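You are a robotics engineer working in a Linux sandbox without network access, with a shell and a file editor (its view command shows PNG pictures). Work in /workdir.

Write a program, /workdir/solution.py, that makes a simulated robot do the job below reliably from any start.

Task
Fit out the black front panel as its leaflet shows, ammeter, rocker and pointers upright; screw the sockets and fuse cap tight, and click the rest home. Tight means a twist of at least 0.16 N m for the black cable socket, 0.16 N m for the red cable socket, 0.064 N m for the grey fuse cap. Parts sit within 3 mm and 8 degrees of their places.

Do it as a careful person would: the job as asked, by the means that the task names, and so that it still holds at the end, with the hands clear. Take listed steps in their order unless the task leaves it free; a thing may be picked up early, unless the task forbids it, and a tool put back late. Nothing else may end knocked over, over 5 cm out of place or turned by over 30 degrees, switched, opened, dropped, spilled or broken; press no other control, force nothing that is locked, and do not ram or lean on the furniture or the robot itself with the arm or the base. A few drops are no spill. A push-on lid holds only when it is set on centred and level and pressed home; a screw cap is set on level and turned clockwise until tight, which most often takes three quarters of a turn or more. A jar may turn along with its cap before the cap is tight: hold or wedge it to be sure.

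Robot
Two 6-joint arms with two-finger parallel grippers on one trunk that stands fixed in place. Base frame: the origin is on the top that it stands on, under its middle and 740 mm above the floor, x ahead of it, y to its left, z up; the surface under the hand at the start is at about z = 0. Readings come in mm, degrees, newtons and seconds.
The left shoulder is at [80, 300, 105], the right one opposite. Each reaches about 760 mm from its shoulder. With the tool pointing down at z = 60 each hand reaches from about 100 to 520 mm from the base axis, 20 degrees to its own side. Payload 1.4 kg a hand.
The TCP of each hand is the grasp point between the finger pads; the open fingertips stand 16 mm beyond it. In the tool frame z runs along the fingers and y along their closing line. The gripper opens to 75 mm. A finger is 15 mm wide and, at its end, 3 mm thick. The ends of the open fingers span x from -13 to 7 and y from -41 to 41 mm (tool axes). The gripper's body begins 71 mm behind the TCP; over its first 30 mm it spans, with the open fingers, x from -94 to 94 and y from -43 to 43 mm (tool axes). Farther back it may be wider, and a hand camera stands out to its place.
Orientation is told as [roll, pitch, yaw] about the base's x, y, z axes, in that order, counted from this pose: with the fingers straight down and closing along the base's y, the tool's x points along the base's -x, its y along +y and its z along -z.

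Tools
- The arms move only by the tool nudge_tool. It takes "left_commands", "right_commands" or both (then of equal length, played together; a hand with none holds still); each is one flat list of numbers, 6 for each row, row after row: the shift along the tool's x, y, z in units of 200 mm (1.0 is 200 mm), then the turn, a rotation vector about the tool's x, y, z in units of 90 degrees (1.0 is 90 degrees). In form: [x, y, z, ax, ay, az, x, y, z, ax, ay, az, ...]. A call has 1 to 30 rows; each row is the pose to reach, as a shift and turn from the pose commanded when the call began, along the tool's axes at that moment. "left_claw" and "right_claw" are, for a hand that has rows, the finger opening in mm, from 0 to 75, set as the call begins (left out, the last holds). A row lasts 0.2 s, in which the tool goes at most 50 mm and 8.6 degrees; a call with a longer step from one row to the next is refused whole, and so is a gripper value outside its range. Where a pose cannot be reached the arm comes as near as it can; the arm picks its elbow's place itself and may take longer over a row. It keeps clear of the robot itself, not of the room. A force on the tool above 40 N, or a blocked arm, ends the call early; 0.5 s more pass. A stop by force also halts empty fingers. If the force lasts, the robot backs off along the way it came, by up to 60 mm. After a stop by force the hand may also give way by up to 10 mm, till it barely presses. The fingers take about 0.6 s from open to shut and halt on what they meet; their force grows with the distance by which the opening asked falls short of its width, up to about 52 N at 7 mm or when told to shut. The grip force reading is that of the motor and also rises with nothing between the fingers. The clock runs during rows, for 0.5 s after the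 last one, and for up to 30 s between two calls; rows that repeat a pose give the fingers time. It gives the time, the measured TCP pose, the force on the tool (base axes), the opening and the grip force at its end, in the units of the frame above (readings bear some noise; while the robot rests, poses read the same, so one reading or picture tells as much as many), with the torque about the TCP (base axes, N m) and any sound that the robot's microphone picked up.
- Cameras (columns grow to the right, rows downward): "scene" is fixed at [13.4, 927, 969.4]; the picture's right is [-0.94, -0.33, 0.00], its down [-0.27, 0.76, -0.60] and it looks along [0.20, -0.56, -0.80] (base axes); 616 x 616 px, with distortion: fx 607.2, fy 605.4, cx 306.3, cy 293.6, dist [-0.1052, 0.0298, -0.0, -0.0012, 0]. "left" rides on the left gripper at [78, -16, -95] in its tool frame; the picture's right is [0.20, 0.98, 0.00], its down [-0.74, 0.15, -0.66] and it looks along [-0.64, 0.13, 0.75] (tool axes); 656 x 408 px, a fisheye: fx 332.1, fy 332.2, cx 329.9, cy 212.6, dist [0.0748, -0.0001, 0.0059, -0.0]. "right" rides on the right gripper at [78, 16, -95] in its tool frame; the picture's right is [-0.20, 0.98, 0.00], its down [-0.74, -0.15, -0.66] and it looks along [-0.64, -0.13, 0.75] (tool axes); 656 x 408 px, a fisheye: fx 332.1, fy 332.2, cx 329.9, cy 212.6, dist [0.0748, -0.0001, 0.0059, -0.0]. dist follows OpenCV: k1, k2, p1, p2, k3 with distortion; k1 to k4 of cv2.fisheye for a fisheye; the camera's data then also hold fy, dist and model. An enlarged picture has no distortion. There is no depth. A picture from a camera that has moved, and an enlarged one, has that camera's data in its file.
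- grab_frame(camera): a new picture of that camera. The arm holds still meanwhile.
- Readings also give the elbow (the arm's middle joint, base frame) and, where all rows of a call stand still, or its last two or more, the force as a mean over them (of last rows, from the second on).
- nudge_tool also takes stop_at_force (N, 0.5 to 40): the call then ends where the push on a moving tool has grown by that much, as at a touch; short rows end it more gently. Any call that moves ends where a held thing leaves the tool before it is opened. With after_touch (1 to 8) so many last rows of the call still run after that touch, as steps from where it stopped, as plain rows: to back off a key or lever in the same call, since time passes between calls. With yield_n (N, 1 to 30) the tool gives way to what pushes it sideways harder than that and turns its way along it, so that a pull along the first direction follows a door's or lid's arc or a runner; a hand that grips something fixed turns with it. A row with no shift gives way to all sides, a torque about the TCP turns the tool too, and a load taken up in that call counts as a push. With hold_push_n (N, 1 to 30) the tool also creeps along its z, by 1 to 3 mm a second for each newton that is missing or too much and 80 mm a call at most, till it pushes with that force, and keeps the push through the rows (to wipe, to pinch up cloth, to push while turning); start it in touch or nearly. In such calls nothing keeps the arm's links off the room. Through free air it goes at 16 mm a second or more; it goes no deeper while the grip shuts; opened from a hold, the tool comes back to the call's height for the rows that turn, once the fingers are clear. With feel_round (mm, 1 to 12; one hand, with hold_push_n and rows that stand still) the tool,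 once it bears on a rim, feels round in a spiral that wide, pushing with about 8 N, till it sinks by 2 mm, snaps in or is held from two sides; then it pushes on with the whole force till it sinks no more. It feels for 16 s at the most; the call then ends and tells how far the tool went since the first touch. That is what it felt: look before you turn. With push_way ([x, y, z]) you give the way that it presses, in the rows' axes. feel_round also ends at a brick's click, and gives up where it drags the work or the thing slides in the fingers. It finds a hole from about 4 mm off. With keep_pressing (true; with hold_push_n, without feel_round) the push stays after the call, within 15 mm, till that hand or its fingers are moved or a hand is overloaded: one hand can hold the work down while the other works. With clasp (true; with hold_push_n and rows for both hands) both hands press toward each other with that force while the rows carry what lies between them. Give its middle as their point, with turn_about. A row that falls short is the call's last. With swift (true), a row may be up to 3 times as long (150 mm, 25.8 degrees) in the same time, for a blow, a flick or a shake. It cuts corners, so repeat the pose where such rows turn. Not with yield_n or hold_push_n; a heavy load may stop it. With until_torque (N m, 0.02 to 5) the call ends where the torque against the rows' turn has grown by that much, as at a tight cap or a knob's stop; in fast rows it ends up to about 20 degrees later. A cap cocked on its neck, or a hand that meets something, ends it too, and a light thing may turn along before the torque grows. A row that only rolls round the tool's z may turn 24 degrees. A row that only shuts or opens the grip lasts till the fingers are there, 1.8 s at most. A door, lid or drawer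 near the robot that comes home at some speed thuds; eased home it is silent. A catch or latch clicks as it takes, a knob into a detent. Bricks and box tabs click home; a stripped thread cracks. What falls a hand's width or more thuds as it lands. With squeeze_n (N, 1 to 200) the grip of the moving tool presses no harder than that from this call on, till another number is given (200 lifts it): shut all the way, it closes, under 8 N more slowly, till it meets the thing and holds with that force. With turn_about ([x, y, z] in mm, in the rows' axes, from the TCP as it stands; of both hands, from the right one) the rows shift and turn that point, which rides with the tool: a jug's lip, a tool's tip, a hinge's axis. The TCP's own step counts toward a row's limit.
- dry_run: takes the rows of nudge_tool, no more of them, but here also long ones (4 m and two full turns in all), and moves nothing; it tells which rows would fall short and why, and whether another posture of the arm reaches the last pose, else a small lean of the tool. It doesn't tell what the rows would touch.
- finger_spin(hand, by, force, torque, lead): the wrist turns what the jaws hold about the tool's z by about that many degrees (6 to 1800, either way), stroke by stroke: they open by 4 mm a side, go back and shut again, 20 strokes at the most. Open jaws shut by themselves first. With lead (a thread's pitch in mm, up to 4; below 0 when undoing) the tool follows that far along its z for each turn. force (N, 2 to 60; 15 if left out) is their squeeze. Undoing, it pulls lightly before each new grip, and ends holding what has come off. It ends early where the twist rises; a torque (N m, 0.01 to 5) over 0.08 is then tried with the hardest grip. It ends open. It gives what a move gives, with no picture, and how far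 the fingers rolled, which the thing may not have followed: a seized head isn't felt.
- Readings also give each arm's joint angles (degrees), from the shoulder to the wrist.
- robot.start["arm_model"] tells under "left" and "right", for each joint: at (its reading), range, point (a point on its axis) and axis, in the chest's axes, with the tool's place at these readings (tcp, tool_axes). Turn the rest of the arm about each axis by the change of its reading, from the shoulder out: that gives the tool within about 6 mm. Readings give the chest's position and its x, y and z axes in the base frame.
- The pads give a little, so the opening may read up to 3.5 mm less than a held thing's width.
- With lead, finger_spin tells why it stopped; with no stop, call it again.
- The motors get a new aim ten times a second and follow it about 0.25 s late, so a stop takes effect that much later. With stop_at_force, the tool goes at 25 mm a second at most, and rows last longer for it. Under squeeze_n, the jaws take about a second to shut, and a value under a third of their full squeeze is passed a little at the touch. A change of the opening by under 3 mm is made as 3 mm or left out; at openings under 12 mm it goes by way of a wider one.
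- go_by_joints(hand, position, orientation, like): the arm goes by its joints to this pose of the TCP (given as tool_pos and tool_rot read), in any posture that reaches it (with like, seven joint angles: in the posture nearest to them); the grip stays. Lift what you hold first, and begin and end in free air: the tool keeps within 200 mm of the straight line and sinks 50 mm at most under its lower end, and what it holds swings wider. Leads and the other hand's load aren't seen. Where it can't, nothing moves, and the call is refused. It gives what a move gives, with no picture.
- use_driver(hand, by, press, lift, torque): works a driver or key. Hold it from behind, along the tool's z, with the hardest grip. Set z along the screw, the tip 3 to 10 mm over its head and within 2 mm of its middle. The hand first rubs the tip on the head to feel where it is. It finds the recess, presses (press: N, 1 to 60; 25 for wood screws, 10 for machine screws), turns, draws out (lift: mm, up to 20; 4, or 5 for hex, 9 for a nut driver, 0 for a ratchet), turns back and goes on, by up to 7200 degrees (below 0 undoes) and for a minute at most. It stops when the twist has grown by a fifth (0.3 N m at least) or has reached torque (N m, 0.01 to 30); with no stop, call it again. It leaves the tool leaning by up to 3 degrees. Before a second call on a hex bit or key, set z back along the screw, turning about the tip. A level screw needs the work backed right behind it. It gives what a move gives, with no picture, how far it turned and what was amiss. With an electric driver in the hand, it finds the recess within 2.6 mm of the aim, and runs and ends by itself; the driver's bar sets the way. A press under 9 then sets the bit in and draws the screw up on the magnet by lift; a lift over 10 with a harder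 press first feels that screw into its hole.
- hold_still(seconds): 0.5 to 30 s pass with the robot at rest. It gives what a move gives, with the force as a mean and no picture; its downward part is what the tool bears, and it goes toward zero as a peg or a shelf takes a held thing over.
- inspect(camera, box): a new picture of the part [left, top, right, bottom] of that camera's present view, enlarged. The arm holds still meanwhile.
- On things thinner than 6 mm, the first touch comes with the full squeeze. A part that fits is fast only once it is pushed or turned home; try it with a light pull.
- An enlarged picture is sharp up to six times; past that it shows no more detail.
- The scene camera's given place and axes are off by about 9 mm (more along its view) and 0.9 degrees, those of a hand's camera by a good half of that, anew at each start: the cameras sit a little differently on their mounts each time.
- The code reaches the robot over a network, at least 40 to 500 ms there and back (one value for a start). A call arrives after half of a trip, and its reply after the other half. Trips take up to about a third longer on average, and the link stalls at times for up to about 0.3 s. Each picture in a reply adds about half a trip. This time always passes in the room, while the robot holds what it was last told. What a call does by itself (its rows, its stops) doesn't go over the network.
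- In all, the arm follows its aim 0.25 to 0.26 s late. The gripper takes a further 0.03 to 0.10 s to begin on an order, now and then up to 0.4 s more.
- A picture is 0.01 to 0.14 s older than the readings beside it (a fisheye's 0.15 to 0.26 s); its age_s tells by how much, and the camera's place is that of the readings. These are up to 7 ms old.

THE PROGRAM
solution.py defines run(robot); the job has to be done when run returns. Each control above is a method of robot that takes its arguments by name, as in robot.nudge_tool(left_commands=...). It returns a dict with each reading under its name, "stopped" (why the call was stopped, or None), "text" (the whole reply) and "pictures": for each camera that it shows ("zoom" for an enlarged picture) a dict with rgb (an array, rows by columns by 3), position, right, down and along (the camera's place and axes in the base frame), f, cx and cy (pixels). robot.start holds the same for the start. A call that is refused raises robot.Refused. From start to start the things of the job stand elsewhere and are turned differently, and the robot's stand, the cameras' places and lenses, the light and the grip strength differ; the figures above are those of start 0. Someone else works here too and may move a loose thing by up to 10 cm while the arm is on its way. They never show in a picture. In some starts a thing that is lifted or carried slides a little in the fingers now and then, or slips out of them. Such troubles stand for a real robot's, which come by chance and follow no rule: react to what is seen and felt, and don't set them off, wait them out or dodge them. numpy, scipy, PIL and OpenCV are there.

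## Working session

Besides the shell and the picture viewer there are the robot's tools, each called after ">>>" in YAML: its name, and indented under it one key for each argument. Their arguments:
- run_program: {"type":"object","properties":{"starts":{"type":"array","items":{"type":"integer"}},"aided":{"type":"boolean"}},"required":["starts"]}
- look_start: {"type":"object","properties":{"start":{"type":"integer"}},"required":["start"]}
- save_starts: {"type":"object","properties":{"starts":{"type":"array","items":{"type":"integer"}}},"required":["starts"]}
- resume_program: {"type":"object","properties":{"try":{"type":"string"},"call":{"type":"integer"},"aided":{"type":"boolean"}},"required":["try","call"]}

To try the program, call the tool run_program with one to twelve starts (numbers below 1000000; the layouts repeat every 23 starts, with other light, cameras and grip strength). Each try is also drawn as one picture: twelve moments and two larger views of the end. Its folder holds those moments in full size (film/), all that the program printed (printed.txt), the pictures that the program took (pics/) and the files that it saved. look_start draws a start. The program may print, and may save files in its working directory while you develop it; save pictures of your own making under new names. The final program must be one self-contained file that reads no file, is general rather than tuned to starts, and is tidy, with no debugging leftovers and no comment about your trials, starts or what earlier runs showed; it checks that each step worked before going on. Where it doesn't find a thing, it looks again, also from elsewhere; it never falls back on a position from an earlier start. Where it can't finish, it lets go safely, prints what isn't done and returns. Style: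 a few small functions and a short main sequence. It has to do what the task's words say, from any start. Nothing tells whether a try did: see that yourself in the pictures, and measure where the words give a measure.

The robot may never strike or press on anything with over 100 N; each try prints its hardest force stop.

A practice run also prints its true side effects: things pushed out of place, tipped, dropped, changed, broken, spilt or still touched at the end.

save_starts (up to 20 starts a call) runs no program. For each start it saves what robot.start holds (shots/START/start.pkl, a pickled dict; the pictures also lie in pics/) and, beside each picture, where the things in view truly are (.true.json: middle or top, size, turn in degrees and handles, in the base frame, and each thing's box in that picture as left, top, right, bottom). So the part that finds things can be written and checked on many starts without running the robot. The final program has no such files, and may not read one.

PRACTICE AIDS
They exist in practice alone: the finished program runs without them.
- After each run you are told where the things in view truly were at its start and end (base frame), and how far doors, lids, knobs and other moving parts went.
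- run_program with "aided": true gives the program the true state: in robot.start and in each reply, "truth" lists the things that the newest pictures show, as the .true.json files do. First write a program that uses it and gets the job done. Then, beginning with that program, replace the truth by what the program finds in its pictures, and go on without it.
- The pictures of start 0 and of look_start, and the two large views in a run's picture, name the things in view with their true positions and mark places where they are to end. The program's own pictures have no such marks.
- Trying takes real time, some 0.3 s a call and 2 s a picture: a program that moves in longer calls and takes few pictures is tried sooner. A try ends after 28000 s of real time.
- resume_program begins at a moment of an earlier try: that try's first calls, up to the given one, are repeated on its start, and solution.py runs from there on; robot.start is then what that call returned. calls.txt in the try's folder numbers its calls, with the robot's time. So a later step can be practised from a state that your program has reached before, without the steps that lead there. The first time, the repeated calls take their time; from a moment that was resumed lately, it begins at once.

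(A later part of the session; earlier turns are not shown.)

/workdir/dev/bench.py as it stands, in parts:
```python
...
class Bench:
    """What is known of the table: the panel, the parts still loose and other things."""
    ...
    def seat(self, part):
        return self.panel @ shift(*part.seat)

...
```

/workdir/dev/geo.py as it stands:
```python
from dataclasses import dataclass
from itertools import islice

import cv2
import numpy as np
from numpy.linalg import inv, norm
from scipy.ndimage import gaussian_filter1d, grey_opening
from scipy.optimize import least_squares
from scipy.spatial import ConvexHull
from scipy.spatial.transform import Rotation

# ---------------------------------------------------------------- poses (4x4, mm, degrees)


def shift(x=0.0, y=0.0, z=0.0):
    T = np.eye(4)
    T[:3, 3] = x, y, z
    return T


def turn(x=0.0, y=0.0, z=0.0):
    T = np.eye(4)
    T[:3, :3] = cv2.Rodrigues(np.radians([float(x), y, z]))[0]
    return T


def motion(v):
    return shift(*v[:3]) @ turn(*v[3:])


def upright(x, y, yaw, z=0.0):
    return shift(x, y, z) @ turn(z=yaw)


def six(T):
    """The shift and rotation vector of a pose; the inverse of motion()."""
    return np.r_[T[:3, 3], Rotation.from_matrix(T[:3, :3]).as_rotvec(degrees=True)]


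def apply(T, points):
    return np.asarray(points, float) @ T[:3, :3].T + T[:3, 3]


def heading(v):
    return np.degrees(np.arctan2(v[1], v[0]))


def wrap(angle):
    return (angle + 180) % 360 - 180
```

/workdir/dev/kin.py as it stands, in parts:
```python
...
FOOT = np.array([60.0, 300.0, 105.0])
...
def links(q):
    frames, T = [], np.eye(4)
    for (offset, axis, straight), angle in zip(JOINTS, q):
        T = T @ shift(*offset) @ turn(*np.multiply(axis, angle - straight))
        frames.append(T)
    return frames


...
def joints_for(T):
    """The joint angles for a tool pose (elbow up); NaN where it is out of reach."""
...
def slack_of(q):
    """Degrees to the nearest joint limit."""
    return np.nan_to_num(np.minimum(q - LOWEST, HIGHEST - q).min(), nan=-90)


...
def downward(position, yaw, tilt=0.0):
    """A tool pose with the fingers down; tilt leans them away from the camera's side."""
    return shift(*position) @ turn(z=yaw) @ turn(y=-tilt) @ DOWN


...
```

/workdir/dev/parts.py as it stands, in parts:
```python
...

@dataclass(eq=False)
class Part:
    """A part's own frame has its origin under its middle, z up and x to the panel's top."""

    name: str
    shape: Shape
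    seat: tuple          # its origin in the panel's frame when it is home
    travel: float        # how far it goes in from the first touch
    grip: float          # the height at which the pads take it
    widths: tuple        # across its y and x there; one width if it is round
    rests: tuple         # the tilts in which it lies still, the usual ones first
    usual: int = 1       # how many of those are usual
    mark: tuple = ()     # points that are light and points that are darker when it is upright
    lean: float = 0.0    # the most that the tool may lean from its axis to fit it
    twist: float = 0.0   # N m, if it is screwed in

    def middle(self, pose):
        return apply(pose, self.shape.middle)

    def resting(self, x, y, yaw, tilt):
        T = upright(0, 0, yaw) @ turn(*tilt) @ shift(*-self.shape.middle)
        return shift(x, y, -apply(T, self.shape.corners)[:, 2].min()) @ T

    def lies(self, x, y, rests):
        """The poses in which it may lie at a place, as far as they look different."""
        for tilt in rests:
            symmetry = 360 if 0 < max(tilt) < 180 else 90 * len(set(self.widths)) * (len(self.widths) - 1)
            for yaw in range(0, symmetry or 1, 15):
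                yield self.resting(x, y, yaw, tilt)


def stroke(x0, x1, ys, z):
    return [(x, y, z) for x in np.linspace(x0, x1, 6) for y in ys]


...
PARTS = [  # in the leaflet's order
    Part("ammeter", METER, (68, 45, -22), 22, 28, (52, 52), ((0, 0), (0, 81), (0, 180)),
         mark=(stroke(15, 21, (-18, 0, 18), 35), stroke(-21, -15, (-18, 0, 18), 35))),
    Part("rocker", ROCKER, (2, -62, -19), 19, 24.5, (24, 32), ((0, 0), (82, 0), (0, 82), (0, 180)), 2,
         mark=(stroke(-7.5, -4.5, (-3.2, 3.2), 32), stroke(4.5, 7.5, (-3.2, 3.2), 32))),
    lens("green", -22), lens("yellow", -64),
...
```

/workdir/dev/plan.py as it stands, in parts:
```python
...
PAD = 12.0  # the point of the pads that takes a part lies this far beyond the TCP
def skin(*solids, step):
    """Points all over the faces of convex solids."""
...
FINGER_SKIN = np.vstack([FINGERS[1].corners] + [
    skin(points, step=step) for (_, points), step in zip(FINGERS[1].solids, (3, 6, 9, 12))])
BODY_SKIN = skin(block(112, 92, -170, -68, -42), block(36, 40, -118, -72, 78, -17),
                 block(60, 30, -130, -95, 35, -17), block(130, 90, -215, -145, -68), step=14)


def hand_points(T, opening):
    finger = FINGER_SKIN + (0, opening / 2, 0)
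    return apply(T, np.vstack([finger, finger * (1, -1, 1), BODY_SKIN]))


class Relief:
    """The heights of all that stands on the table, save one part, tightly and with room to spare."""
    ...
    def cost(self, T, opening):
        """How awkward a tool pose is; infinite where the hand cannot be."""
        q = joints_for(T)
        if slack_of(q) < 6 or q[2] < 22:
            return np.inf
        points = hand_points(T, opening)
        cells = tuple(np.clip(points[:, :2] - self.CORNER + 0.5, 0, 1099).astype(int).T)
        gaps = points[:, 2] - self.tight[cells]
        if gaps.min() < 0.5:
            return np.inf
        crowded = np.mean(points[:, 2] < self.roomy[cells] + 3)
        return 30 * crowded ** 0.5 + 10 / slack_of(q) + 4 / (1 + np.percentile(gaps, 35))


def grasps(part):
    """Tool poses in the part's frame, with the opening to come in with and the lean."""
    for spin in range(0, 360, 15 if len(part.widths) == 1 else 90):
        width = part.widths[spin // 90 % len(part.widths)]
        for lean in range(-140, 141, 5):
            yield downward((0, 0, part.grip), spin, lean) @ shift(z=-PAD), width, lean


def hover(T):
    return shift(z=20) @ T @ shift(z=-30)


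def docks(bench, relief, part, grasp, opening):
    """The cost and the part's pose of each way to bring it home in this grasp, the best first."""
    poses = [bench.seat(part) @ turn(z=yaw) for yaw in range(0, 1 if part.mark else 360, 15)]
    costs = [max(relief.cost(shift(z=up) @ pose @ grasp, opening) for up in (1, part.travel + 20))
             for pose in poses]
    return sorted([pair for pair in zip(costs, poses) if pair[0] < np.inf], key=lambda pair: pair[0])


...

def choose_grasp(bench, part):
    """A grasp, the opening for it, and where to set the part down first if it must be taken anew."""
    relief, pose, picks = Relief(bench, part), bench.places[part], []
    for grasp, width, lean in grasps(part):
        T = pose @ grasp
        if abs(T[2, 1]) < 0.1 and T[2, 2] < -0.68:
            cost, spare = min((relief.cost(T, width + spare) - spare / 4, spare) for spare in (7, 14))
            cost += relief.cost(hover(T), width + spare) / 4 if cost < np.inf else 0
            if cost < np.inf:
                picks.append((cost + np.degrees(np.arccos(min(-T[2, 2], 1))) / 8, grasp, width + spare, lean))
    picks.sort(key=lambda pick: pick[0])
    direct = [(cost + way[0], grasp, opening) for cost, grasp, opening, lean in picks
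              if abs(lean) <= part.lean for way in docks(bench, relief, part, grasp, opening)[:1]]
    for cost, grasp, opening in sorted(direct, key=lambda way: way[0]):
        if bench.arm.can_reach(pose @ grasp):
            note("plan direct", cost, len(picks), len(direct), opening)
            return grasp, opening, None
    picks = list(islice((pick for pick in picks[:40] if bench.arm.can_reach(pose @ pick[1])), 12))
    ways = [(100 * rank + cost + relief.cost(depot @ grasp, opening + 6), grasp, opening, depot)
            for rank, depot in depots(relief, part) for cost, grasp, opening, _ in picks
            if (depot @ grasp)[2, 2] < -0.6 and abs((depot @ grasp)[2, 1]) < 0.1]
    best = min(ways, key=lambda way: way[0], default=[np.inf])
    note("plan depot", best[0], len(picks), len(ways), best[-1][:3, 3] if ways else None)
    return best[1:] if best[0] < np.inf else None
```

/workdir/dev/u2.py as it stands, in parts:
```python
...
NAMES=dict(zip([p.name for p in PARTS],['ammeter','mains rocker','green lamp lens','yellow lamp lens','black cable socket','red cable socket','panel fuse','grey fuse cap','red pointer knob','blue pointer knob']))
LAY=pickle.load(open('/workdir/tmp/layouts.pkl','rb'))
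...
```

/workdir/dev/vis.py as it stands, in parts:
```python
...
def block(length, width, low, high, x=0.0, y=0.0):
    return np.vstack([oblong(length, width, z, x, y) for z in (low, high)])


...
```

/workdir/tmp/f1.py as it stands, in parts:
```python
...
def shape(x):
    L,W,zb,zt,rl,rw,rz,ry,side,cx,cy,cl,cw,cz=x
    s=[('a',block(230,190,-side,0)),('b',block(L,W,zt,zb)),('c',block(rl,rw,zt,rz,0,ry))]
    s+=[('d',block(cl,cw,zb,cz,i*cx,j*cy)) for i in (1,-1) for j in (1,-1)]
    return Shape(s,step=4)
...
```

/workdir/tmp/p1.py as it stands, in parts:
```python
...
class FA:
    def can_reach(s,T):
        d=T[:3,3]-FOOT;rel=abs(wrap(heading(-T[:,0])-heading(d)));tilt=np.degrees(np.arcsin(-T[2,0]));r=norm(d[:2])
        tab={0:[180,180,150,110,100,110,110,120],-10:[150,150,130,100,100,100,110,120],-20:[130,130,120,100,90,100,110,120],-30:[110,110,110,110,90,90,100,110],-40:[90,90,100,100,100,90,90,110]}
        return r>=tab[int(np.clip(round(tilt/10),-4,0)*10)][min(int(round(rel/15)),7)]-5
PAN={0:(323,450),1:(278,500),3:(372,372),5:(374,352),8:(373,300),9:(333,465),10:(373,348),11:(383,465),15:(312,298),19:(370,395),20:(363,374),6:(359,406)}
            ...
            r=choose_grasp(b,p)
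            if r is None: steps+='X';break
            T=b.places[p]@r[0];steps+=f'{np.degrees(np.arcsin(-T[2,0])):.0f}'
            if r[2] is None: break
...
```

```bash
cd /workdir; python3 - <<'E'
s=open('/workdir/dev/plan.py').read()
s=s.replace('''BODY_SKIN = skin(block(112, 92, -170, -68, -42), block(36, 40, -118, -72, 78, -17),
                 block(60, 30, -130, -95, 35, -17), block(130, 90, -215, -145, -68), step=14)
''','''BODY_SKIN = skin(block(112, 92, -135, -68, -42), block(36, 40, -118, -72, 78, -17),
                 block(60, 30, -130, -95, 35, -17), step=14)
WRIST_SKIN = skin(block(150, 76, -40, 92, 40), step=25)
''').replace('''def hand_points(T, opening):
    finger = FINGER_SKIN + (0, opening / 2, 0)
    return apply(T, np.vstack([finger, finger * (1, -1, 1), BODY_SKIN]))
''','''def hand_points(T, q, opening):
    finger = FINGER_SKIN + (0, opening / 2, 0)
    hand = apply(T, np.vstack([finger, finger * (1, -1, 1), BODY_SKIN]))
    return np.vstack([hand, apply(links(q)[3], WRIST_SKIN)])
''').replace("hand_points(T, opening)","hand_points(T, q, opening)")
open('/workdir/dev/plan.py','w').write(s)
E
grep -n lean dev/parts.py; cat > tmp/p2.py <<'E'
exec(open('/workdir/tmp/p1.py').read().split('for k,c in')[0])
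b=Bench(FA(),upright(323,450,0,50));p=PARTS[3];b.loose=PARTS[3:]
b.places[p]=p.resting(300,100,50,(0,95));R=Relief(b,p)
def why(T,o):
    q=joints_for(T)
    if np.isnan(q).any(): return
    pts=hand_points(T,q,o);cells=tuple(np.clip(pts[:, :2] - R.CORNER + 0.5, 0, 1099).astype(int).T);g=pts[:,2]-R.tight[cells]
    return g.min().round(1),apply(inv(T),pts[g.argmin()]).round(),joints_for(T).round()
for l in (60,):
  g=downward((0,0,22),0,l)@shift(z=-PAD)
  for yaw in range(45,130,15): print(l,yaw,why(shift(z=1)@b.seat(p)@turn(z=yaw)@g,30))
  print([c for c,_ in docks(b,R,p,g,30)])
note=print
print(choose_grasp(b,p))
p=PARTS[2];b.loose=PARTS[2:];b.places={p:p.resting(132,339,52,(0,95))};R=Relief(b,p)
for g,w,l in grasps(p):
    T=b.places[p]@g
    if abs(T[2,1])<.1 and T[2,2]<-.68 and l%10==0: print(l,round(R.cost(T,30),1),why(T,30),FA().can_reach(T))
E
python3 tmp/p2.py
```

```text
17:    lean: float = 0.0    # the most that the tool may lean from its axis to fit it
42:    return Part(f"{colour} lens", shape, (72, y, -13), 13, 22, (16,), ((0, 95), (0, 0), (0, 180)), lean=65)
73:    Part("fuse", FUSE, (-75, 0, -22), 30, 31, (10,), ((0, 0), (0, 90)), lean=60),
60 45 (np.float64(1.9), array([ 7., 15., 16.]), array([  2., -11., 146.,  -4., 129.,  28.]))
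60 60 (np.float64(1.9), array([ 7., 15., 16.]), array([  6.,  -3., 135.,  13., 142.,  48.]))
60 75 (np.float64(1.9), array([ 7., 15., 16.]), array([  8.,   9., 120.,  39., 149.,  76.]))
60 90 (np.float64(1.9), array([ 7., 15., 16.]), array([  8.,  22., 103.,  69., 149., 105.]))
60 105 (np.float64(1.9), array([ 7., 15., 16.]), array([  6.,  35.,  86.,  92., 144., 128.]))
60 120 (np.float64(-75.3), array([ -23., -126., -200.]), array([  4.,  45.,  70., 109., 136., 144.]))
[np.float64(2.5998778168417496), np.float64(2.6686913363833136), np.float64(2.7439831337472813), np.float64(2.759389657512573), np.float64(3.121967635338247)]
plan direct 7.325855000361852 30 2 30
(array([[ -0.5 ,   0.  ,   0.87, -10.39],
       [  0.  ,   1.  ,   0.  ,   0.  ],
       [ -0.87,   0.  ,  -0.5 ,  28.  ],
       [  0.  ,   0.  ,   0.  ,   1.  ]]), 30, None)
50 inf (np.float64(-57.4), array([-93., -15., -60.]), array([-44.,  24., 129.,  72.,  85.,   6.])) True
60 inf (np.float64(-36.9), array([-93., -15., -60.]), array([-44.,  13., 134.,  68.,  85.,   7.])) True
70 inf (np.float64(-19.4), array([-61., -31., -42.]), array([-43.,   2., 139.,  64.,  86.,   9.])) False
80 inf (np.float64(-18.9), array([ 87.,   3., -72.]), array([-41., -10., 144.,  61.,  87.,  10.])) False
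90 inf (np.float64(-32.8), array([ 69.,   3., -72.]), array([-39., -23., 148.,  59.,  89.,  13.])) False
100 inf (np.float64(-46.4), array([ 87.,   3., -72.]), array([-35., -37., 153.,  59.,  91.,  16.])) False
110 inf (np.float64(-61.6), array([ 78.,   3., -72.]), array([-29., -51., 157.,  60.,  96.,  22.])) False
120 inf (np.float64(-75.6), array([ 69.,   3., -72.]), array([-17., -65., 160.,  64., 104.,  32.])) False
130 inf (np.float64(-88.1), array([ 60.,   3., -72.]), array([ 12., -71., 161.,  73., 121.,  59.])) False
140 inf (np.float64(-105.6), array([ 60.,   3., -72.]), array([ 60., -53., 163.,  89., 131., 119.])) False
-140 inf (np.float64(-137.4), array([-93., -40., -60.]), array([104.,  -6., 166.,  62., 106., -17.])) False
-130 inf (np.float64(-116.9), array([-93., -40., -60.]), array([ 98., -27., 167.,  71., 107., -25.])) False
-120 inf (np.float64(-106.1), array([-38., -24., -24.]), array([ 83., -47., 166.,  80., 107., -42.])) False
-110 inf (np.float64(-95.1), array([-41., -18., -27.]), array([ 49., -63., 163.,  83., 105., -78.])) False
-100 inf (np.float64(-81.6), array([-45., -26., -33.]), array([   3.,  -63.,  160.,   80.,   94., -125.])) False
-90 inf (np.float64(-68.6), array([-53., -19., -38.]), array([ -21.,  -50.,  157.,   78.,   87., -149.])) False
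-80 inf (np.float64(-51.4), array([-65., -32., -44.]), array([ -31.,  -36.,  153.,   78.,   85., -160.])) False
-70 inf (np.float64(-25.4), array([-85., -21., -56.]), array([ -36.,  -23.,  148.,   79.,   83., -166.])) False
-60 inf (np.float64(-28.8), array([ 96.,  -7., -72.]), array([ -40.,  -10.,  143.,   81.,   83., -170.])) False
-50 inf (np.float64(-51.0), array([ 96.,  -7., -72.]), array([ -42.,    2.,  138.,   84.,   83., -173.])) False
```

```bash
cd /workdir; cat > tmp/p3.py <<'E'
exec(open('/workdir/dev/u2.py').read())
tab={0:'120 110 110 100 130 180 180 180 150 110 100 110 110 110 120',-10:'110 100 100 100 130 150 150 150 120 90 80 100 100 110 120',-20:'110 100 90 100 120 130 130 120 100 80 70 80 100 110 120',-30:'110 90 90 110 110 110 110 110 90 70 60 70 80 100 110',-40:'110 90 100 100 100 90 90 90 80 70 60 60 70 90 110'}
def gap(T):
    q=joints_for(T);F=links(q);a,b=F[1][:3,3],F[2][:3,3];p=apply(T,BODY_SKIN)
    t=np.clip((p-a)@(b-a)/264**2,0,1);d1=norm(p-a-np.outer(t,b-a),axis=1).min()
    return d1,norm(p[:,:2]-FOOT[:2],axis=1).min(),q
for t,s in tab.items():
    g=[gap(downward((60+int(r),300,20),y,t)) for r,y in zip(s.split(),range(-105,106,15))]
    print(t,'arm',np.array([x[0] for x in g]).round());print('   axis',np.array([x[1] for x in g]).round());print('   q3',np.array([x[2][2] for x in g]).round())
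E
python3 tmp/p3.py
```

```text
0 arm [50. 46. 44. 34. 44. 61. 59. 64. 43. 45. 42. 44. 44. 46. 50.]
   axis [70. 64. 62. 51. 55. 80. 78. 84. 61. 52. 62. 64. 62. 64. 70.]
   q3 [152. 152. 151. 151. 145. 135. 135. 134. 140. 148. 150. 150. 151. 152. 152.]
-10 arm [42. 38. 39. 40. 45. 43. 43. 48. 29. 36. 39. 45. 39. 47. 52.]
   axis [60. 54. 56. 50. 56. 61. 63. 68. 44. 42. 54. 63. 56. 64. 70.]
   q3 [154. 152. 150. 148. 141. 135. 134. 134. 140. 146. 149. 148. 150. 151. 153.]
-20 arm [44. 40. 36. 40. 40. 35. 39. 34. 23. 33. 40. 39. 46. 49. 53.]
   axis [60. 55. 50. 50. 52. 55. 60. 54. 39. 37. 46. 55. 62. 65. 70.]
   q3 [154. 151. 149. 145. 138. 134. 132. 134. 139. 144. 147. 148. 148. 150. 153.]
-30 arm [46. 35. 40. 47. 33. 27. 34. 37. 24. 28. 34. 43. 38. 44. 46.]
   axis [60. 49. 50. 59. 51. 51. 59. 63. 45. 35. 39. 58. 53. 58. 60.]
   q3 [153. 150. 146. 139. 136. 133. 132. 131. 136. 142. 146. 146. 147. 149. 153.]
-40 arm [47. 40. 43. 37. 28. 21. 28. 31. 25. 28. 33. 40. 43. 43. 47.]
   axis [60. 53. 60. 55. 55. 51. 60. 63. 53. 46. 42. 49. 55. 55. 60.]
   q3 [151. 147. 141. 137. 134. 133. 132. 131. 134. 138. 142. 144. 146. 147. 151.]
```

```bash
cd /workdir; python3 - <<'E'
s=open('/workdir/dev/plan.py').read()
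s=s.replace('''        return 30 * crowded ** 0.5 + 10 / slack_of(q) + 4 / (1 + np.percentile(gaps, 35))
''','''        near_foot = max(85 - norm(points[points[:, 2] < 190, :2] - FOOT[:2], axis=1).min(), 0)
        return 30 * crowded ** 0.5 + near_foot / 3 + 10 / slack_of(q) + 4 / (1 + np.percentile(gaps, 35))
''')
a=s.index('def grasps(part)');b=s.index('def hover')
s=s[:a]+'''@dataclass
class Grasp:
    tool: np.ndarray     # the tool's pose on the table
    held: np.ndarray     # the part's pose in the tool, once the fingers have squared it
    opening: float
    cost: float

    @property
    def lean(self):
        return np.degrees(np.arccos(np.clip(-self.held[2, 2], -1, 1)))


def grasps(relief, part, pose, skew):
    """The ways in which the hand can take a part, the best first."""
    pad, found = apply(pose, (0, 0, part.grip)), []
    for spin, lean in np.ndindex(24 if len(part.widths) == 1 else 4, 72):
        spin *= 15 if len(part.widths) == 1 else 90
        axis = pose[:3, :2] @ (-np.sin(np.radians(spin)), np.cos(np.radians(spin)))
        if abs(axis[2]) > 0.12:
            continue
        held = inv(downward((0, 0, part.grip), spin, 5 * lean - 180) @ shift(z=-PAD))
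        tool = shift(*pad) @ turn(z=skew) @ shift(*-pad) @ pose @ inv(held)
        if tool[2, 2] < -0.68:
            across = apply(inv(tool) @ pose, part.shape.corners)
            width = 2 * abs(across[across[:, 2] < 17, 1]).max()
            cost, opening = min((relief.cost(tool, width + spare) - spare / 4, min(width + spare, 75))
                                for spare in (6, 13))
            if cost < np.inf and width < 71:
                cost += relief.cost(hover(tool), opening) / 4 + abs(skew) / 2
                found.append(Grasp(tool, held, opening, cost + 7 * np.arccos(min(-tool[2, 2], 1))))
    return sorted((grasp for grasp in found if grasp.cost < np.inf), key=lambda grasp: grasp.cost)


'''+s[b:]
s=s.replace('''def docks(bench, relief, part, grasp, opening):''','''def docks(bench, relief, part, held):''').replace("relief.cost(shift(z=up) @ pose @ grasp, opening) for up","relief.cost(shift(z=up) @ pose @ inv(held), opening) for up").replace('''    poses = [bench.seat(part) @ turn(z=yaw)''','''    opening = max(part.widths) + 8
    poses = [bench.seat(part) @ turn(z=yaw)''')
a=s.index('def choose_grasp')
s=s[:a]+'''def choose_grasp(bench, part):
    """A grasp, and where to set the part down first if it cannot be fitted from that one."""
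    relief, pose = Relief(bench, part), bench.places[part]
    square = grasps(relief, part, pose, 0)
    direct = [(grasp.cost + cost, grasp) for grasp in square if grasp.lean <= part.lean + 1
              for cost, _ in docks(bench, relief, part, grasp.held)[:1]]
    for cost, grasp in sorted(direct, key=lambda pair: pair[0])[:8]:
        if cost < 16 and bench.arm.can_reach(grasp.tool):
            note("plan direct", cost, len(square), len(direct), grasp.opening)
            return grasp, None
    skewed = [grasp for skew in (-40, -20, 20, 40) for grasp in grasps(relief, part, pose, skew)
              ] if len(part.widths) > 1 or pose[2, 2] < 0.9 else []
    ranked = sorted(square + skewed, key=lambda grasp: grasp.cost)[:60]
    usable = [g for g in ranked if g.cost < ranked[0].cost + 25]
    ways = [(30 * rank + grasp.cost + relief.cost(tool, grasp.opening + 6), grasp, depot)
            for rank, depot in depots(relief, part) for grasp in usable
            for tool in [depot @ inv(grasp.held)] if tool[2, 2] < -0.6 and abs(tool[2, 1]) < 0.1]
    tried = []
    for cost, grasp, depot in sorted(ways, key=lambda way: way[0]):
        if cost < np.inf and id(grasp) not in tried:
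            tried.append(id(grasp))
            if bench.arm.can_reach(grasp.tool):
                note("plan depot", cost, len(usable), len(ways), len(tried), depot[:3, 3], depot[2, 2])
                return grasp, depot
    return None, None
'''
open('/workdir/dev/plan.py','w').write(s)
s=open('/workdir/tmp/p1.py').read()
s=s.replace("if r is None:","if r[0] is None:").replace("T=b.places[p]@r[0];","T=r[0].tool;").replace("r[2]","r[1]").replace("steps+=f'{np.degrees(np.arcsin(-T[2,0])):.0f}'","steps+=f'{np.degrees(np.arcsin(-T[2,0])):.0f}({r[0].cost:.0f})'")
s=s.replace("        return r>=tab","        if -80<wrap(heading(-T[:,0])-heading(d))<-25: r+=20\n        return r>=tab")
open('/workdir/tmp/p1.py','w').write(s)
E
sed -i 's/^from itertools import islice$//' dev/geo.py; python3 tmp/p1.py
```

```text
0 14 amm:10(-1)>0(-3) roc:0(-3) gre:-20(32)>-35(5) yel:-5(1)>-35(5) bla:25(0)>0(-3) red:0(-3) fus:0(-3) fus:0(-3) red:0(-2) blu:0(-3)
1 10 amm:X roc:37(2)>0(-3) gre:-5(24)>-30(4) yel:-35(5) bla:0(-3) fus:0(-3) fus:0(-3) red:5(1)>0(-3) blu:0(-3)
3 12 amm:15(-1)>0(-3) roc:3(-2)>-2(-3)>-2(-3)>-2(-3)> gre:X yel:X bla:0(-3) red:0(-3) fus:X fus:X red:0(-2) blu:X
5 19 amm:0(-2)>0(-3) roc:-32(12)>0(-3) gre:X yel:0(-3)>0(-3)>0(-3)>0(-3)> bla:0(-3) red:0(-3) fus:0(-3) fus:0(-3) red:0(3) blu:0(-3)
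8 15 amm:0(-1) roc:37(2)>0(-3) gre:0(-3)>0(-3)>0(-3)>0(-3)> yel:X bla:0(-3) red:X fus:10(-1) fus:0(-3) red:0(-3) blu:30(1)>0(-3)
9 32 amm:0(-2)>0(-3)>0(-3)>0(-3)> roc:28(12)>3(-2)>-2(-3)>-32(1)> gre:-30(7) yel:0(-3)>0(-3)>0(-3)>0(-3)> bla:0(-3) red:0(-3) fus:0(-3) fus:0(-3) red:0(-3) blu:X
10 15 amm:X roc:28(3)>3(-2)>-2(-2)>-32(1)> gre:X yel:X bla:0(-3) red:0(-3) fus:-15(-1) fus:0(-3) red:0(-3) blu:0(-3)
11 20 amm:15(-1)>0(-3)>0(-3)>0(-3)> roc:30(1)>0(-3) gre:0(-0)>-30(4) yel:X bla:0(-3) red:0(-3) fus:0(-2) fus:30(1)>0(-3) red:0(-1) blu:0(-3)
15 25 amm:-5(10)>0(-3) roc:-32(1)>0(-3) gre:0(-3)>0(-3)>0(-3)>0(-3)> yel:0(-3)>0(-3)>0(-3)>0(-3)> bla:0(-3) red:15(-1)>0(-3) fus:0(-3) fus:0(-3) red:0(-3) blu:0(-3)
19 16 amm:10(-1)>0(-3)>0(-3) roc:-32(1)>0(-3) gre:5(0)>-35(5) yel:15(5)>0(-3)>-35(5) bla:0(12) red:0(-3) fus:0(-2) fus:0(-3) red:0(-3) blu:0(-2)
20 10 amm:15(-1)>0(-3) roc:X gre:0(-3)>-35(5) yel:X bla:0(-3) red:0(-3) fus:0(-3) fus:0(-2) red:0(-3) blu:0(-3)
6 24 amm:10(-1)>0(-3) roc:37(2)>0(-3) gre:0(-3)>0(-3)>0(-3)>0(-3)> yel:0(-3)>0(-3)>0(-3)>0(-3)> bla:0(-3) red:0(-3) fus:0(-3) fus:-10(-1)>0(-3) red:20(-0)>0(-3) blu:0(-2)
883 571
```

```bash
cd /workdir; cat > tmp/p2.py <<'E'
exec(open('/workdir/tmp/p1.py').read().split('for k,c in')[0])
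def why(R,T,o):
    q=joints_for(T)
    if np.isnan(q).any(): return 'reach'
    if slack_of(q)<6 or q[2]<22: return 'q'+str(q.round())
    pts=hand_points(T,q,o);cells=tuple(np.clip(pts[:, :2] - R.CORNER + 0.5, 0, 1099).astype(int).T);g=pts[:,2]-R.tight[cells]
    return f'ok{R.cost(T,o):.0f}' if g.min()>=.5 else f'{g.min():.0f}@{apply(inv(T),pts[g.argmin()]).round()}'
for k in (9,6,15):
    b=Bench(FA(),upright(*PAN[k],0,50))
    for i,l,yaws in ((0,0,(0,90,270)),(2,60,(45,60,75,90)),(3,60,(45,60,75,90)),(9,0,(0,90))):
        p=PARTS[i];b.loose=PARTS[i:];R=Relief(b,p)
        for yaw in yaws:
            g=downward((0,0,p.grip),yaw,l)@shift(z=-PAD)
            print(k,p.name,yaw,[why(R,shift(z=u)@b.seat(p)@g,max(p.widths)+8) for u in (1,p.travel+20)])
E
python3 tmp/p2.py
```

```text
9 ammeter 0 ['ok1', 'q[-29.  40.  54.  86.  90. -29.]']
9 ammeter 90 ['ok1', 'q[-37.  36.  61.  83.  90.  53.]']
9 ammeter 270 ['q[ -26.   25.   87.   68.   90. -116.]', 'q[ -26.   24.   79.   77.   90. -116.]']
9 green lens 45 ['-8@[ 69.   3. -72.]', 'ok0']
9 green lens 60 ['ok3', 'ok0']
9 green lens 75 ['ok3', 'ok0']
9 green lens 90 ['ok3', 'ok0']
9 yellow lens 45 ['ok3', 'ok0']
9 yellow lens 60 ['ok3', 'ok0']
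9 yellow lens 75 ['ok3', 'ok0']
9 yellow lens 90 ['ok3', 'ok1']
9 blue knob 0 ['ok1', 'ok1']
9 blue knob 90 ['ok1', 'ok1']
6 ammeter 0 ['ok1', 'q[-20.  40.  54.  86.  90. -20.]']
6 ammeter 90 ['ok1', 'ok2']
6 ammeter 270 ['ok1', 'ok1']
6 green lens 45 ['-8@[ 69.   3. -72.]', 'ok0']
6 green lens 60 ['ok3', 'ok0']
6 green lens 75 ['ok3', 'ok0']
6 green lens 90 ['ok3', 'ok1']
6 yellow lens 45 ['ok3', 'ok0']
6 yellow lens 60 ['ok3', 'ok0']
6 yellow lens 75 ['ok3', 'ok0']
6 yellow lens 90 ['q[ 14.  34.  86.  83. 147. 116.]', 'q[ 14.  32.  81.  89. 147. 116.]']
6 blue knob 0 ['ok1', 'ok1']
6 blue knob 90 ['ok1', 'ok1']
15 ammeter 0 ['ok1', 'ok1']
15 ammeter 90 ['ok1', 'ok1']
15 ammeter 270 ['ok1', 'ok1']
15 green lens 45 ['-8@[ 69.   3. -72.]', 'ok0']
15 green lens 60 ['ok3', 'ok0']
15 green lens 75 ['q[ 28.  22. 103.  75. 148. 114.]', 'q[ 28.  20.  99.  82. 148. 114.]']
15 green lens 90 ['q[ 26.  33.  89.  95. 141. 134.]', 'q[ 26.  31.  84. 101. 141. 134.]']
15 yellow lens 45 ['ok3', 'ok0']
15 yellow lens 60 ['ok3', 'ok1']
15 yellow lens 75 ['q[ 34.  29.  95.  86. 145. 124.]', 'q[ 34.  27.  90.  92. 145. 124.]']
15 yellow lens 90 ['q[ 31.  39.  80. 103. 138. 141.]', 'q[ 31.  37.  76. 109. 138. 141.]']
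15 blue knob 0 ['ok1', 'ok1']
15 blue knob 90 ['ok1', 'ok1']
```

```bash
cd /workdir; cat > tmp/p2.py <<'E'
exec(open('/workdir/tmp/p1.py').read().split('for k,c in')[0])
def why(R,T,o):
    q=joints_for(T)
    if np.isnan(q).any(): return 'reach'
    if slack_of(q)<6 or q[2]<22: return 'q'+str(q.round())
    pts=hand_points(T,q,o);cells=tuple(np.clip(pts[:, :2] - R.CORNER + 0.5, 0, 1099).astype(int).T);g=pts[:,2]-R.tight[cells]
    return f'ok{R.cost(T,o):.0f}' if g.min()>=.5 else f'{g.min():.0f}@{apply(inv(T),pts[g.argmin()]).round()}w{pts[g.argmin()].round()}'
def setup(k,i):
    b=Bench(FA(),upright(*PAN[k],0,50));b.loose=PARTS[i:]
    for p in b.loose:
        t=LAY[k][NAMES[p.name]];tilt=(0,0) if t['tilt']<20 else ((0,95) if 'lens' in p.name else (82,0))
        b.places[p]=p.resting(*t['centre'][:2],t['yaw']+(0 if 'lens' in p.name else 90),tilt)
    return b,PARTS[i]
if __name__=='__main__':
  for k,i in ((6,2),(15,2),(8,2),(9,3)):
    b,p=setup(k,i);g,d=choose_grasp(b,p);b.places[p]=d;R=Relief(b,p);print(k,d[:3,3],wrap(heading(d[:,2])-heading(d[:3,3]-FOOT)))
    print('  pick',[why(R,d@downward((0,0,22),0,l)@shift(z=-PAD),22) for l in (55,60,65)],[why(R,d@downward((0,0,22),180,l)@shift(z=-PAD),22) for l in (55,60,65)])
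    print('  dock',[why(R,shift(z=1)@b.seat(p)@downward((0,0,22),y,60)@shift(z=-PAD),24) for y in (45,60,75,90)])
  for k,i in ((3,2),(3,3),(3,6),(3,7),(3,9),(10,0),(20,1),(9,9),(8,3),(8,5)):
    b,p=setup(k,i);R=Relief(b,p);d=b.places[p];print(k,p.name,p.middle(d),len(grasps(R,p,d,0)))
    if i not in (1,2,3): print('   ',[why(R,d@downward((0,0,p.grip),s,l)@shift(z=-PAD),p.widths[0]+6) for s,l in ((0,0),(90,0),(180,0),(270,0))])
E
python3 tmp/p2.py
```

```text
6 [167.06  84.68   9.4 ] 93.56276046288286
  pick ['-26@[-98.  20. -68.]w[286. 176.   6.]', '-15@[-98.  20. -68.]w[285. 176.  17.]', '-4@[-98.  26. -68.]w[281. 180.  28.]'] ['q[ 31. 101.  89. 154.  64. 123.]', 'q[ 33. 103.  89. 156.  68. 119.]', 'q[ 36. 106.  88. 158.  72. 116.]']
  dock ['-8@[ 69.   3. -72.]w[353. 310.  42.]', 'ok3', 'ok3', 'ok3']
15 [124.91 475.59   9.4 ] 32.28727616693507
  pick ['ok6', 'ok4', 'ok4'] ['q[-84. 102.  73. 156.  81. 164.]', 'q[-83. 104.  74. 158.  82. 163.]', 'q[-83. 106.  76. 159.  83. 162.]']
  dock ['-8@[ 69.   3. -72.]w[306. 202.  42.]', 'ok3', 'q[ 28.  22. 103.  75. 148. 114.]', 'q[ 26.  33.  89.  95. 141. 134.]']
8 [147.06 119.32   9.4 ] 94.27289236866227
  pick ['-49@[-98.  -7. -68.]w[279. 188.   6.]', '-38@[-98.  -7. -68.]w[279. 188.  17.]', '-27@[-98.  -7. -68.]w[277. 187.  28.]'] ['q[ 26. 101.  97. 145.  65. 128.]', 'q[ 29. 103.  96. 147.  69. 124.]', 'q[ 31. 106.  95. 149.  73. 120.]']
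  dock ['-8@[ 69.   3. -72.]w[367. 204.  42.]', 'ok3', 'ok3', 'q[ 22.  45.  69.  99. 143. 129.]']
9 [147.06 134.27   9.4 ] 32.28727616693507
  pick ['ok6', 'ok4', 'ok4'] ['q[ 48. 102.  73. 156.  81. 164.]', 'q[ 49. 104.  74. 158.  82. 163.]', 'q[ 49. 106.  76. 159.  83. 162.]']
  dock ['-2@[ 96.  -7. -72.]w[325. 311.  19.]', 'ok3', 'ok3', 'ok3']
3 green lens [279.   269.     8.09] 0
3 yellow lens [480.   248.     8.09] 0
3 fuse [580. 112.  19.] 0
    ['reach', 'reach', 'reach', 'reach']
3 fuse cap [231. 300.  10.] 0
    ['q[ -1. -31. 150.  61.  90. 175.]', '-2@[-5. 14. 16.]w[244. 295.   8.]', '-20@[-24.  14.  -6.]w[256. 312.  30.]', '-4@[-31. -23. -21.]w[256. 329.  46.]']
3 blue knob [344.  175.   10.2] 0
    ['-7@[-4. 15. 16.]w[350. 189.   7.]', '-5@[-6. 18. 14.]w[327. 183.   9.]', 'q[  27.    4.  124.   52.   90. -157.]', '-7@[  7. -15.  16.]w[330. 183.   7.]']
10 ammeter [437.   456.    17.35] 0
    ['q[ -19.   24.   95.   61.   90. -147.]', '-26@[ -5. -29.  16.]w[423. 430.  24.]', '-31@[ -4. -29.  16.]w[463. 442.  24.]', 'q[-28.  28.  89.  63.  90. 114.]']
20 rocker [523.   108.    11.63] 0
9 blue knob [327.  319.   10.2] 0
    ['q[ -5.  -6. 134.  52.  90. 173.]', '-7@[-5. 15. 16.]w[341. 314.   7.]', '-7@[ -4. -15.  16.]w[331. 304.   7.]', '-7@[ 7. 15. 16.]w[312. 313.   7.]']
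8 yellow lens [367.   167.     8.09] 0
8 red socket [595.   26.   16.5] 0
    ['reach', 'reach', 'reach', 'reach']
```

```bash
cd /workdir; ls; ls dev tmp runs; wc -l dev/*.py; cat dev/build.sh
```

```text
dev
pics
runs
shots
solution.py
start0
tmp
dev:
arm.py
bench.py
build.sh
e1.py
e2.py
e3.py
e4.py
e5.py
e6.py
geo.py
kin.py
kin0.py
lib0.py
match.py
models.py
mont.py
panel.py
parts.py
plan.py
t1.py
t2.py
t3.py
t4.py
t5.py
tail.py
u2.py
util.py
vis.py

runs:
002_start1
004_start1
005_start0
006_start0
007_start5
008_start5
009_start29
009_start6
010_start0
010_start29
010_start6
011_start0
012_start0
013_start0
013_start19
013_start8

tmp:
a.png
a_010_start0.png
a_010_start29.png
a_010_start6.png
b.png
c1.py
f1.py
f2.py
layouts.pkl
log.txt
m0.png
m12.png
m18.png
m6.png
mont.py
p1.py
p2.py
p3.py
panel_009_start29.png
panel_009_start6.png
pnp_010_start0.pkl
pnp_010_start29.pkl
pnp_010_start6.pkl
ps.py
s1.py
z.png
  138 dev/arm.py
  112 dev/bench.py
   16 dev/e1.py
   19 dev/e2.py
    9 dev/e3.py
   29 dev/e4.py
   25 dev/e5.py
   12 dev/e6.py
   51 dev/geo.py
   78 dev/kin.py
   19 dev/kin0.py
   73 dev/lib0.py
   89 dev/match.py
   30 dev/models.py
   12 dev/mont.py
   50 dev/panel.py
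   75 dev/parts.py
  158 dev/plan.py
    5 dev/t1.py
   64 dev/t2.py
   18 dev/t3.py
   43 dev/t4.py
   17 dev/t5.py
   28 dev/tail.py
   78 dev/u2.py
   21 dev/util.py
  207 dev/vis.py
 1476 total
#!/bin/bash
# build.sh parts... -> solution.py
cd /workdir/dev; for f in "$@"; do cat $f.py; echo; echo; done > ../solution.py
```

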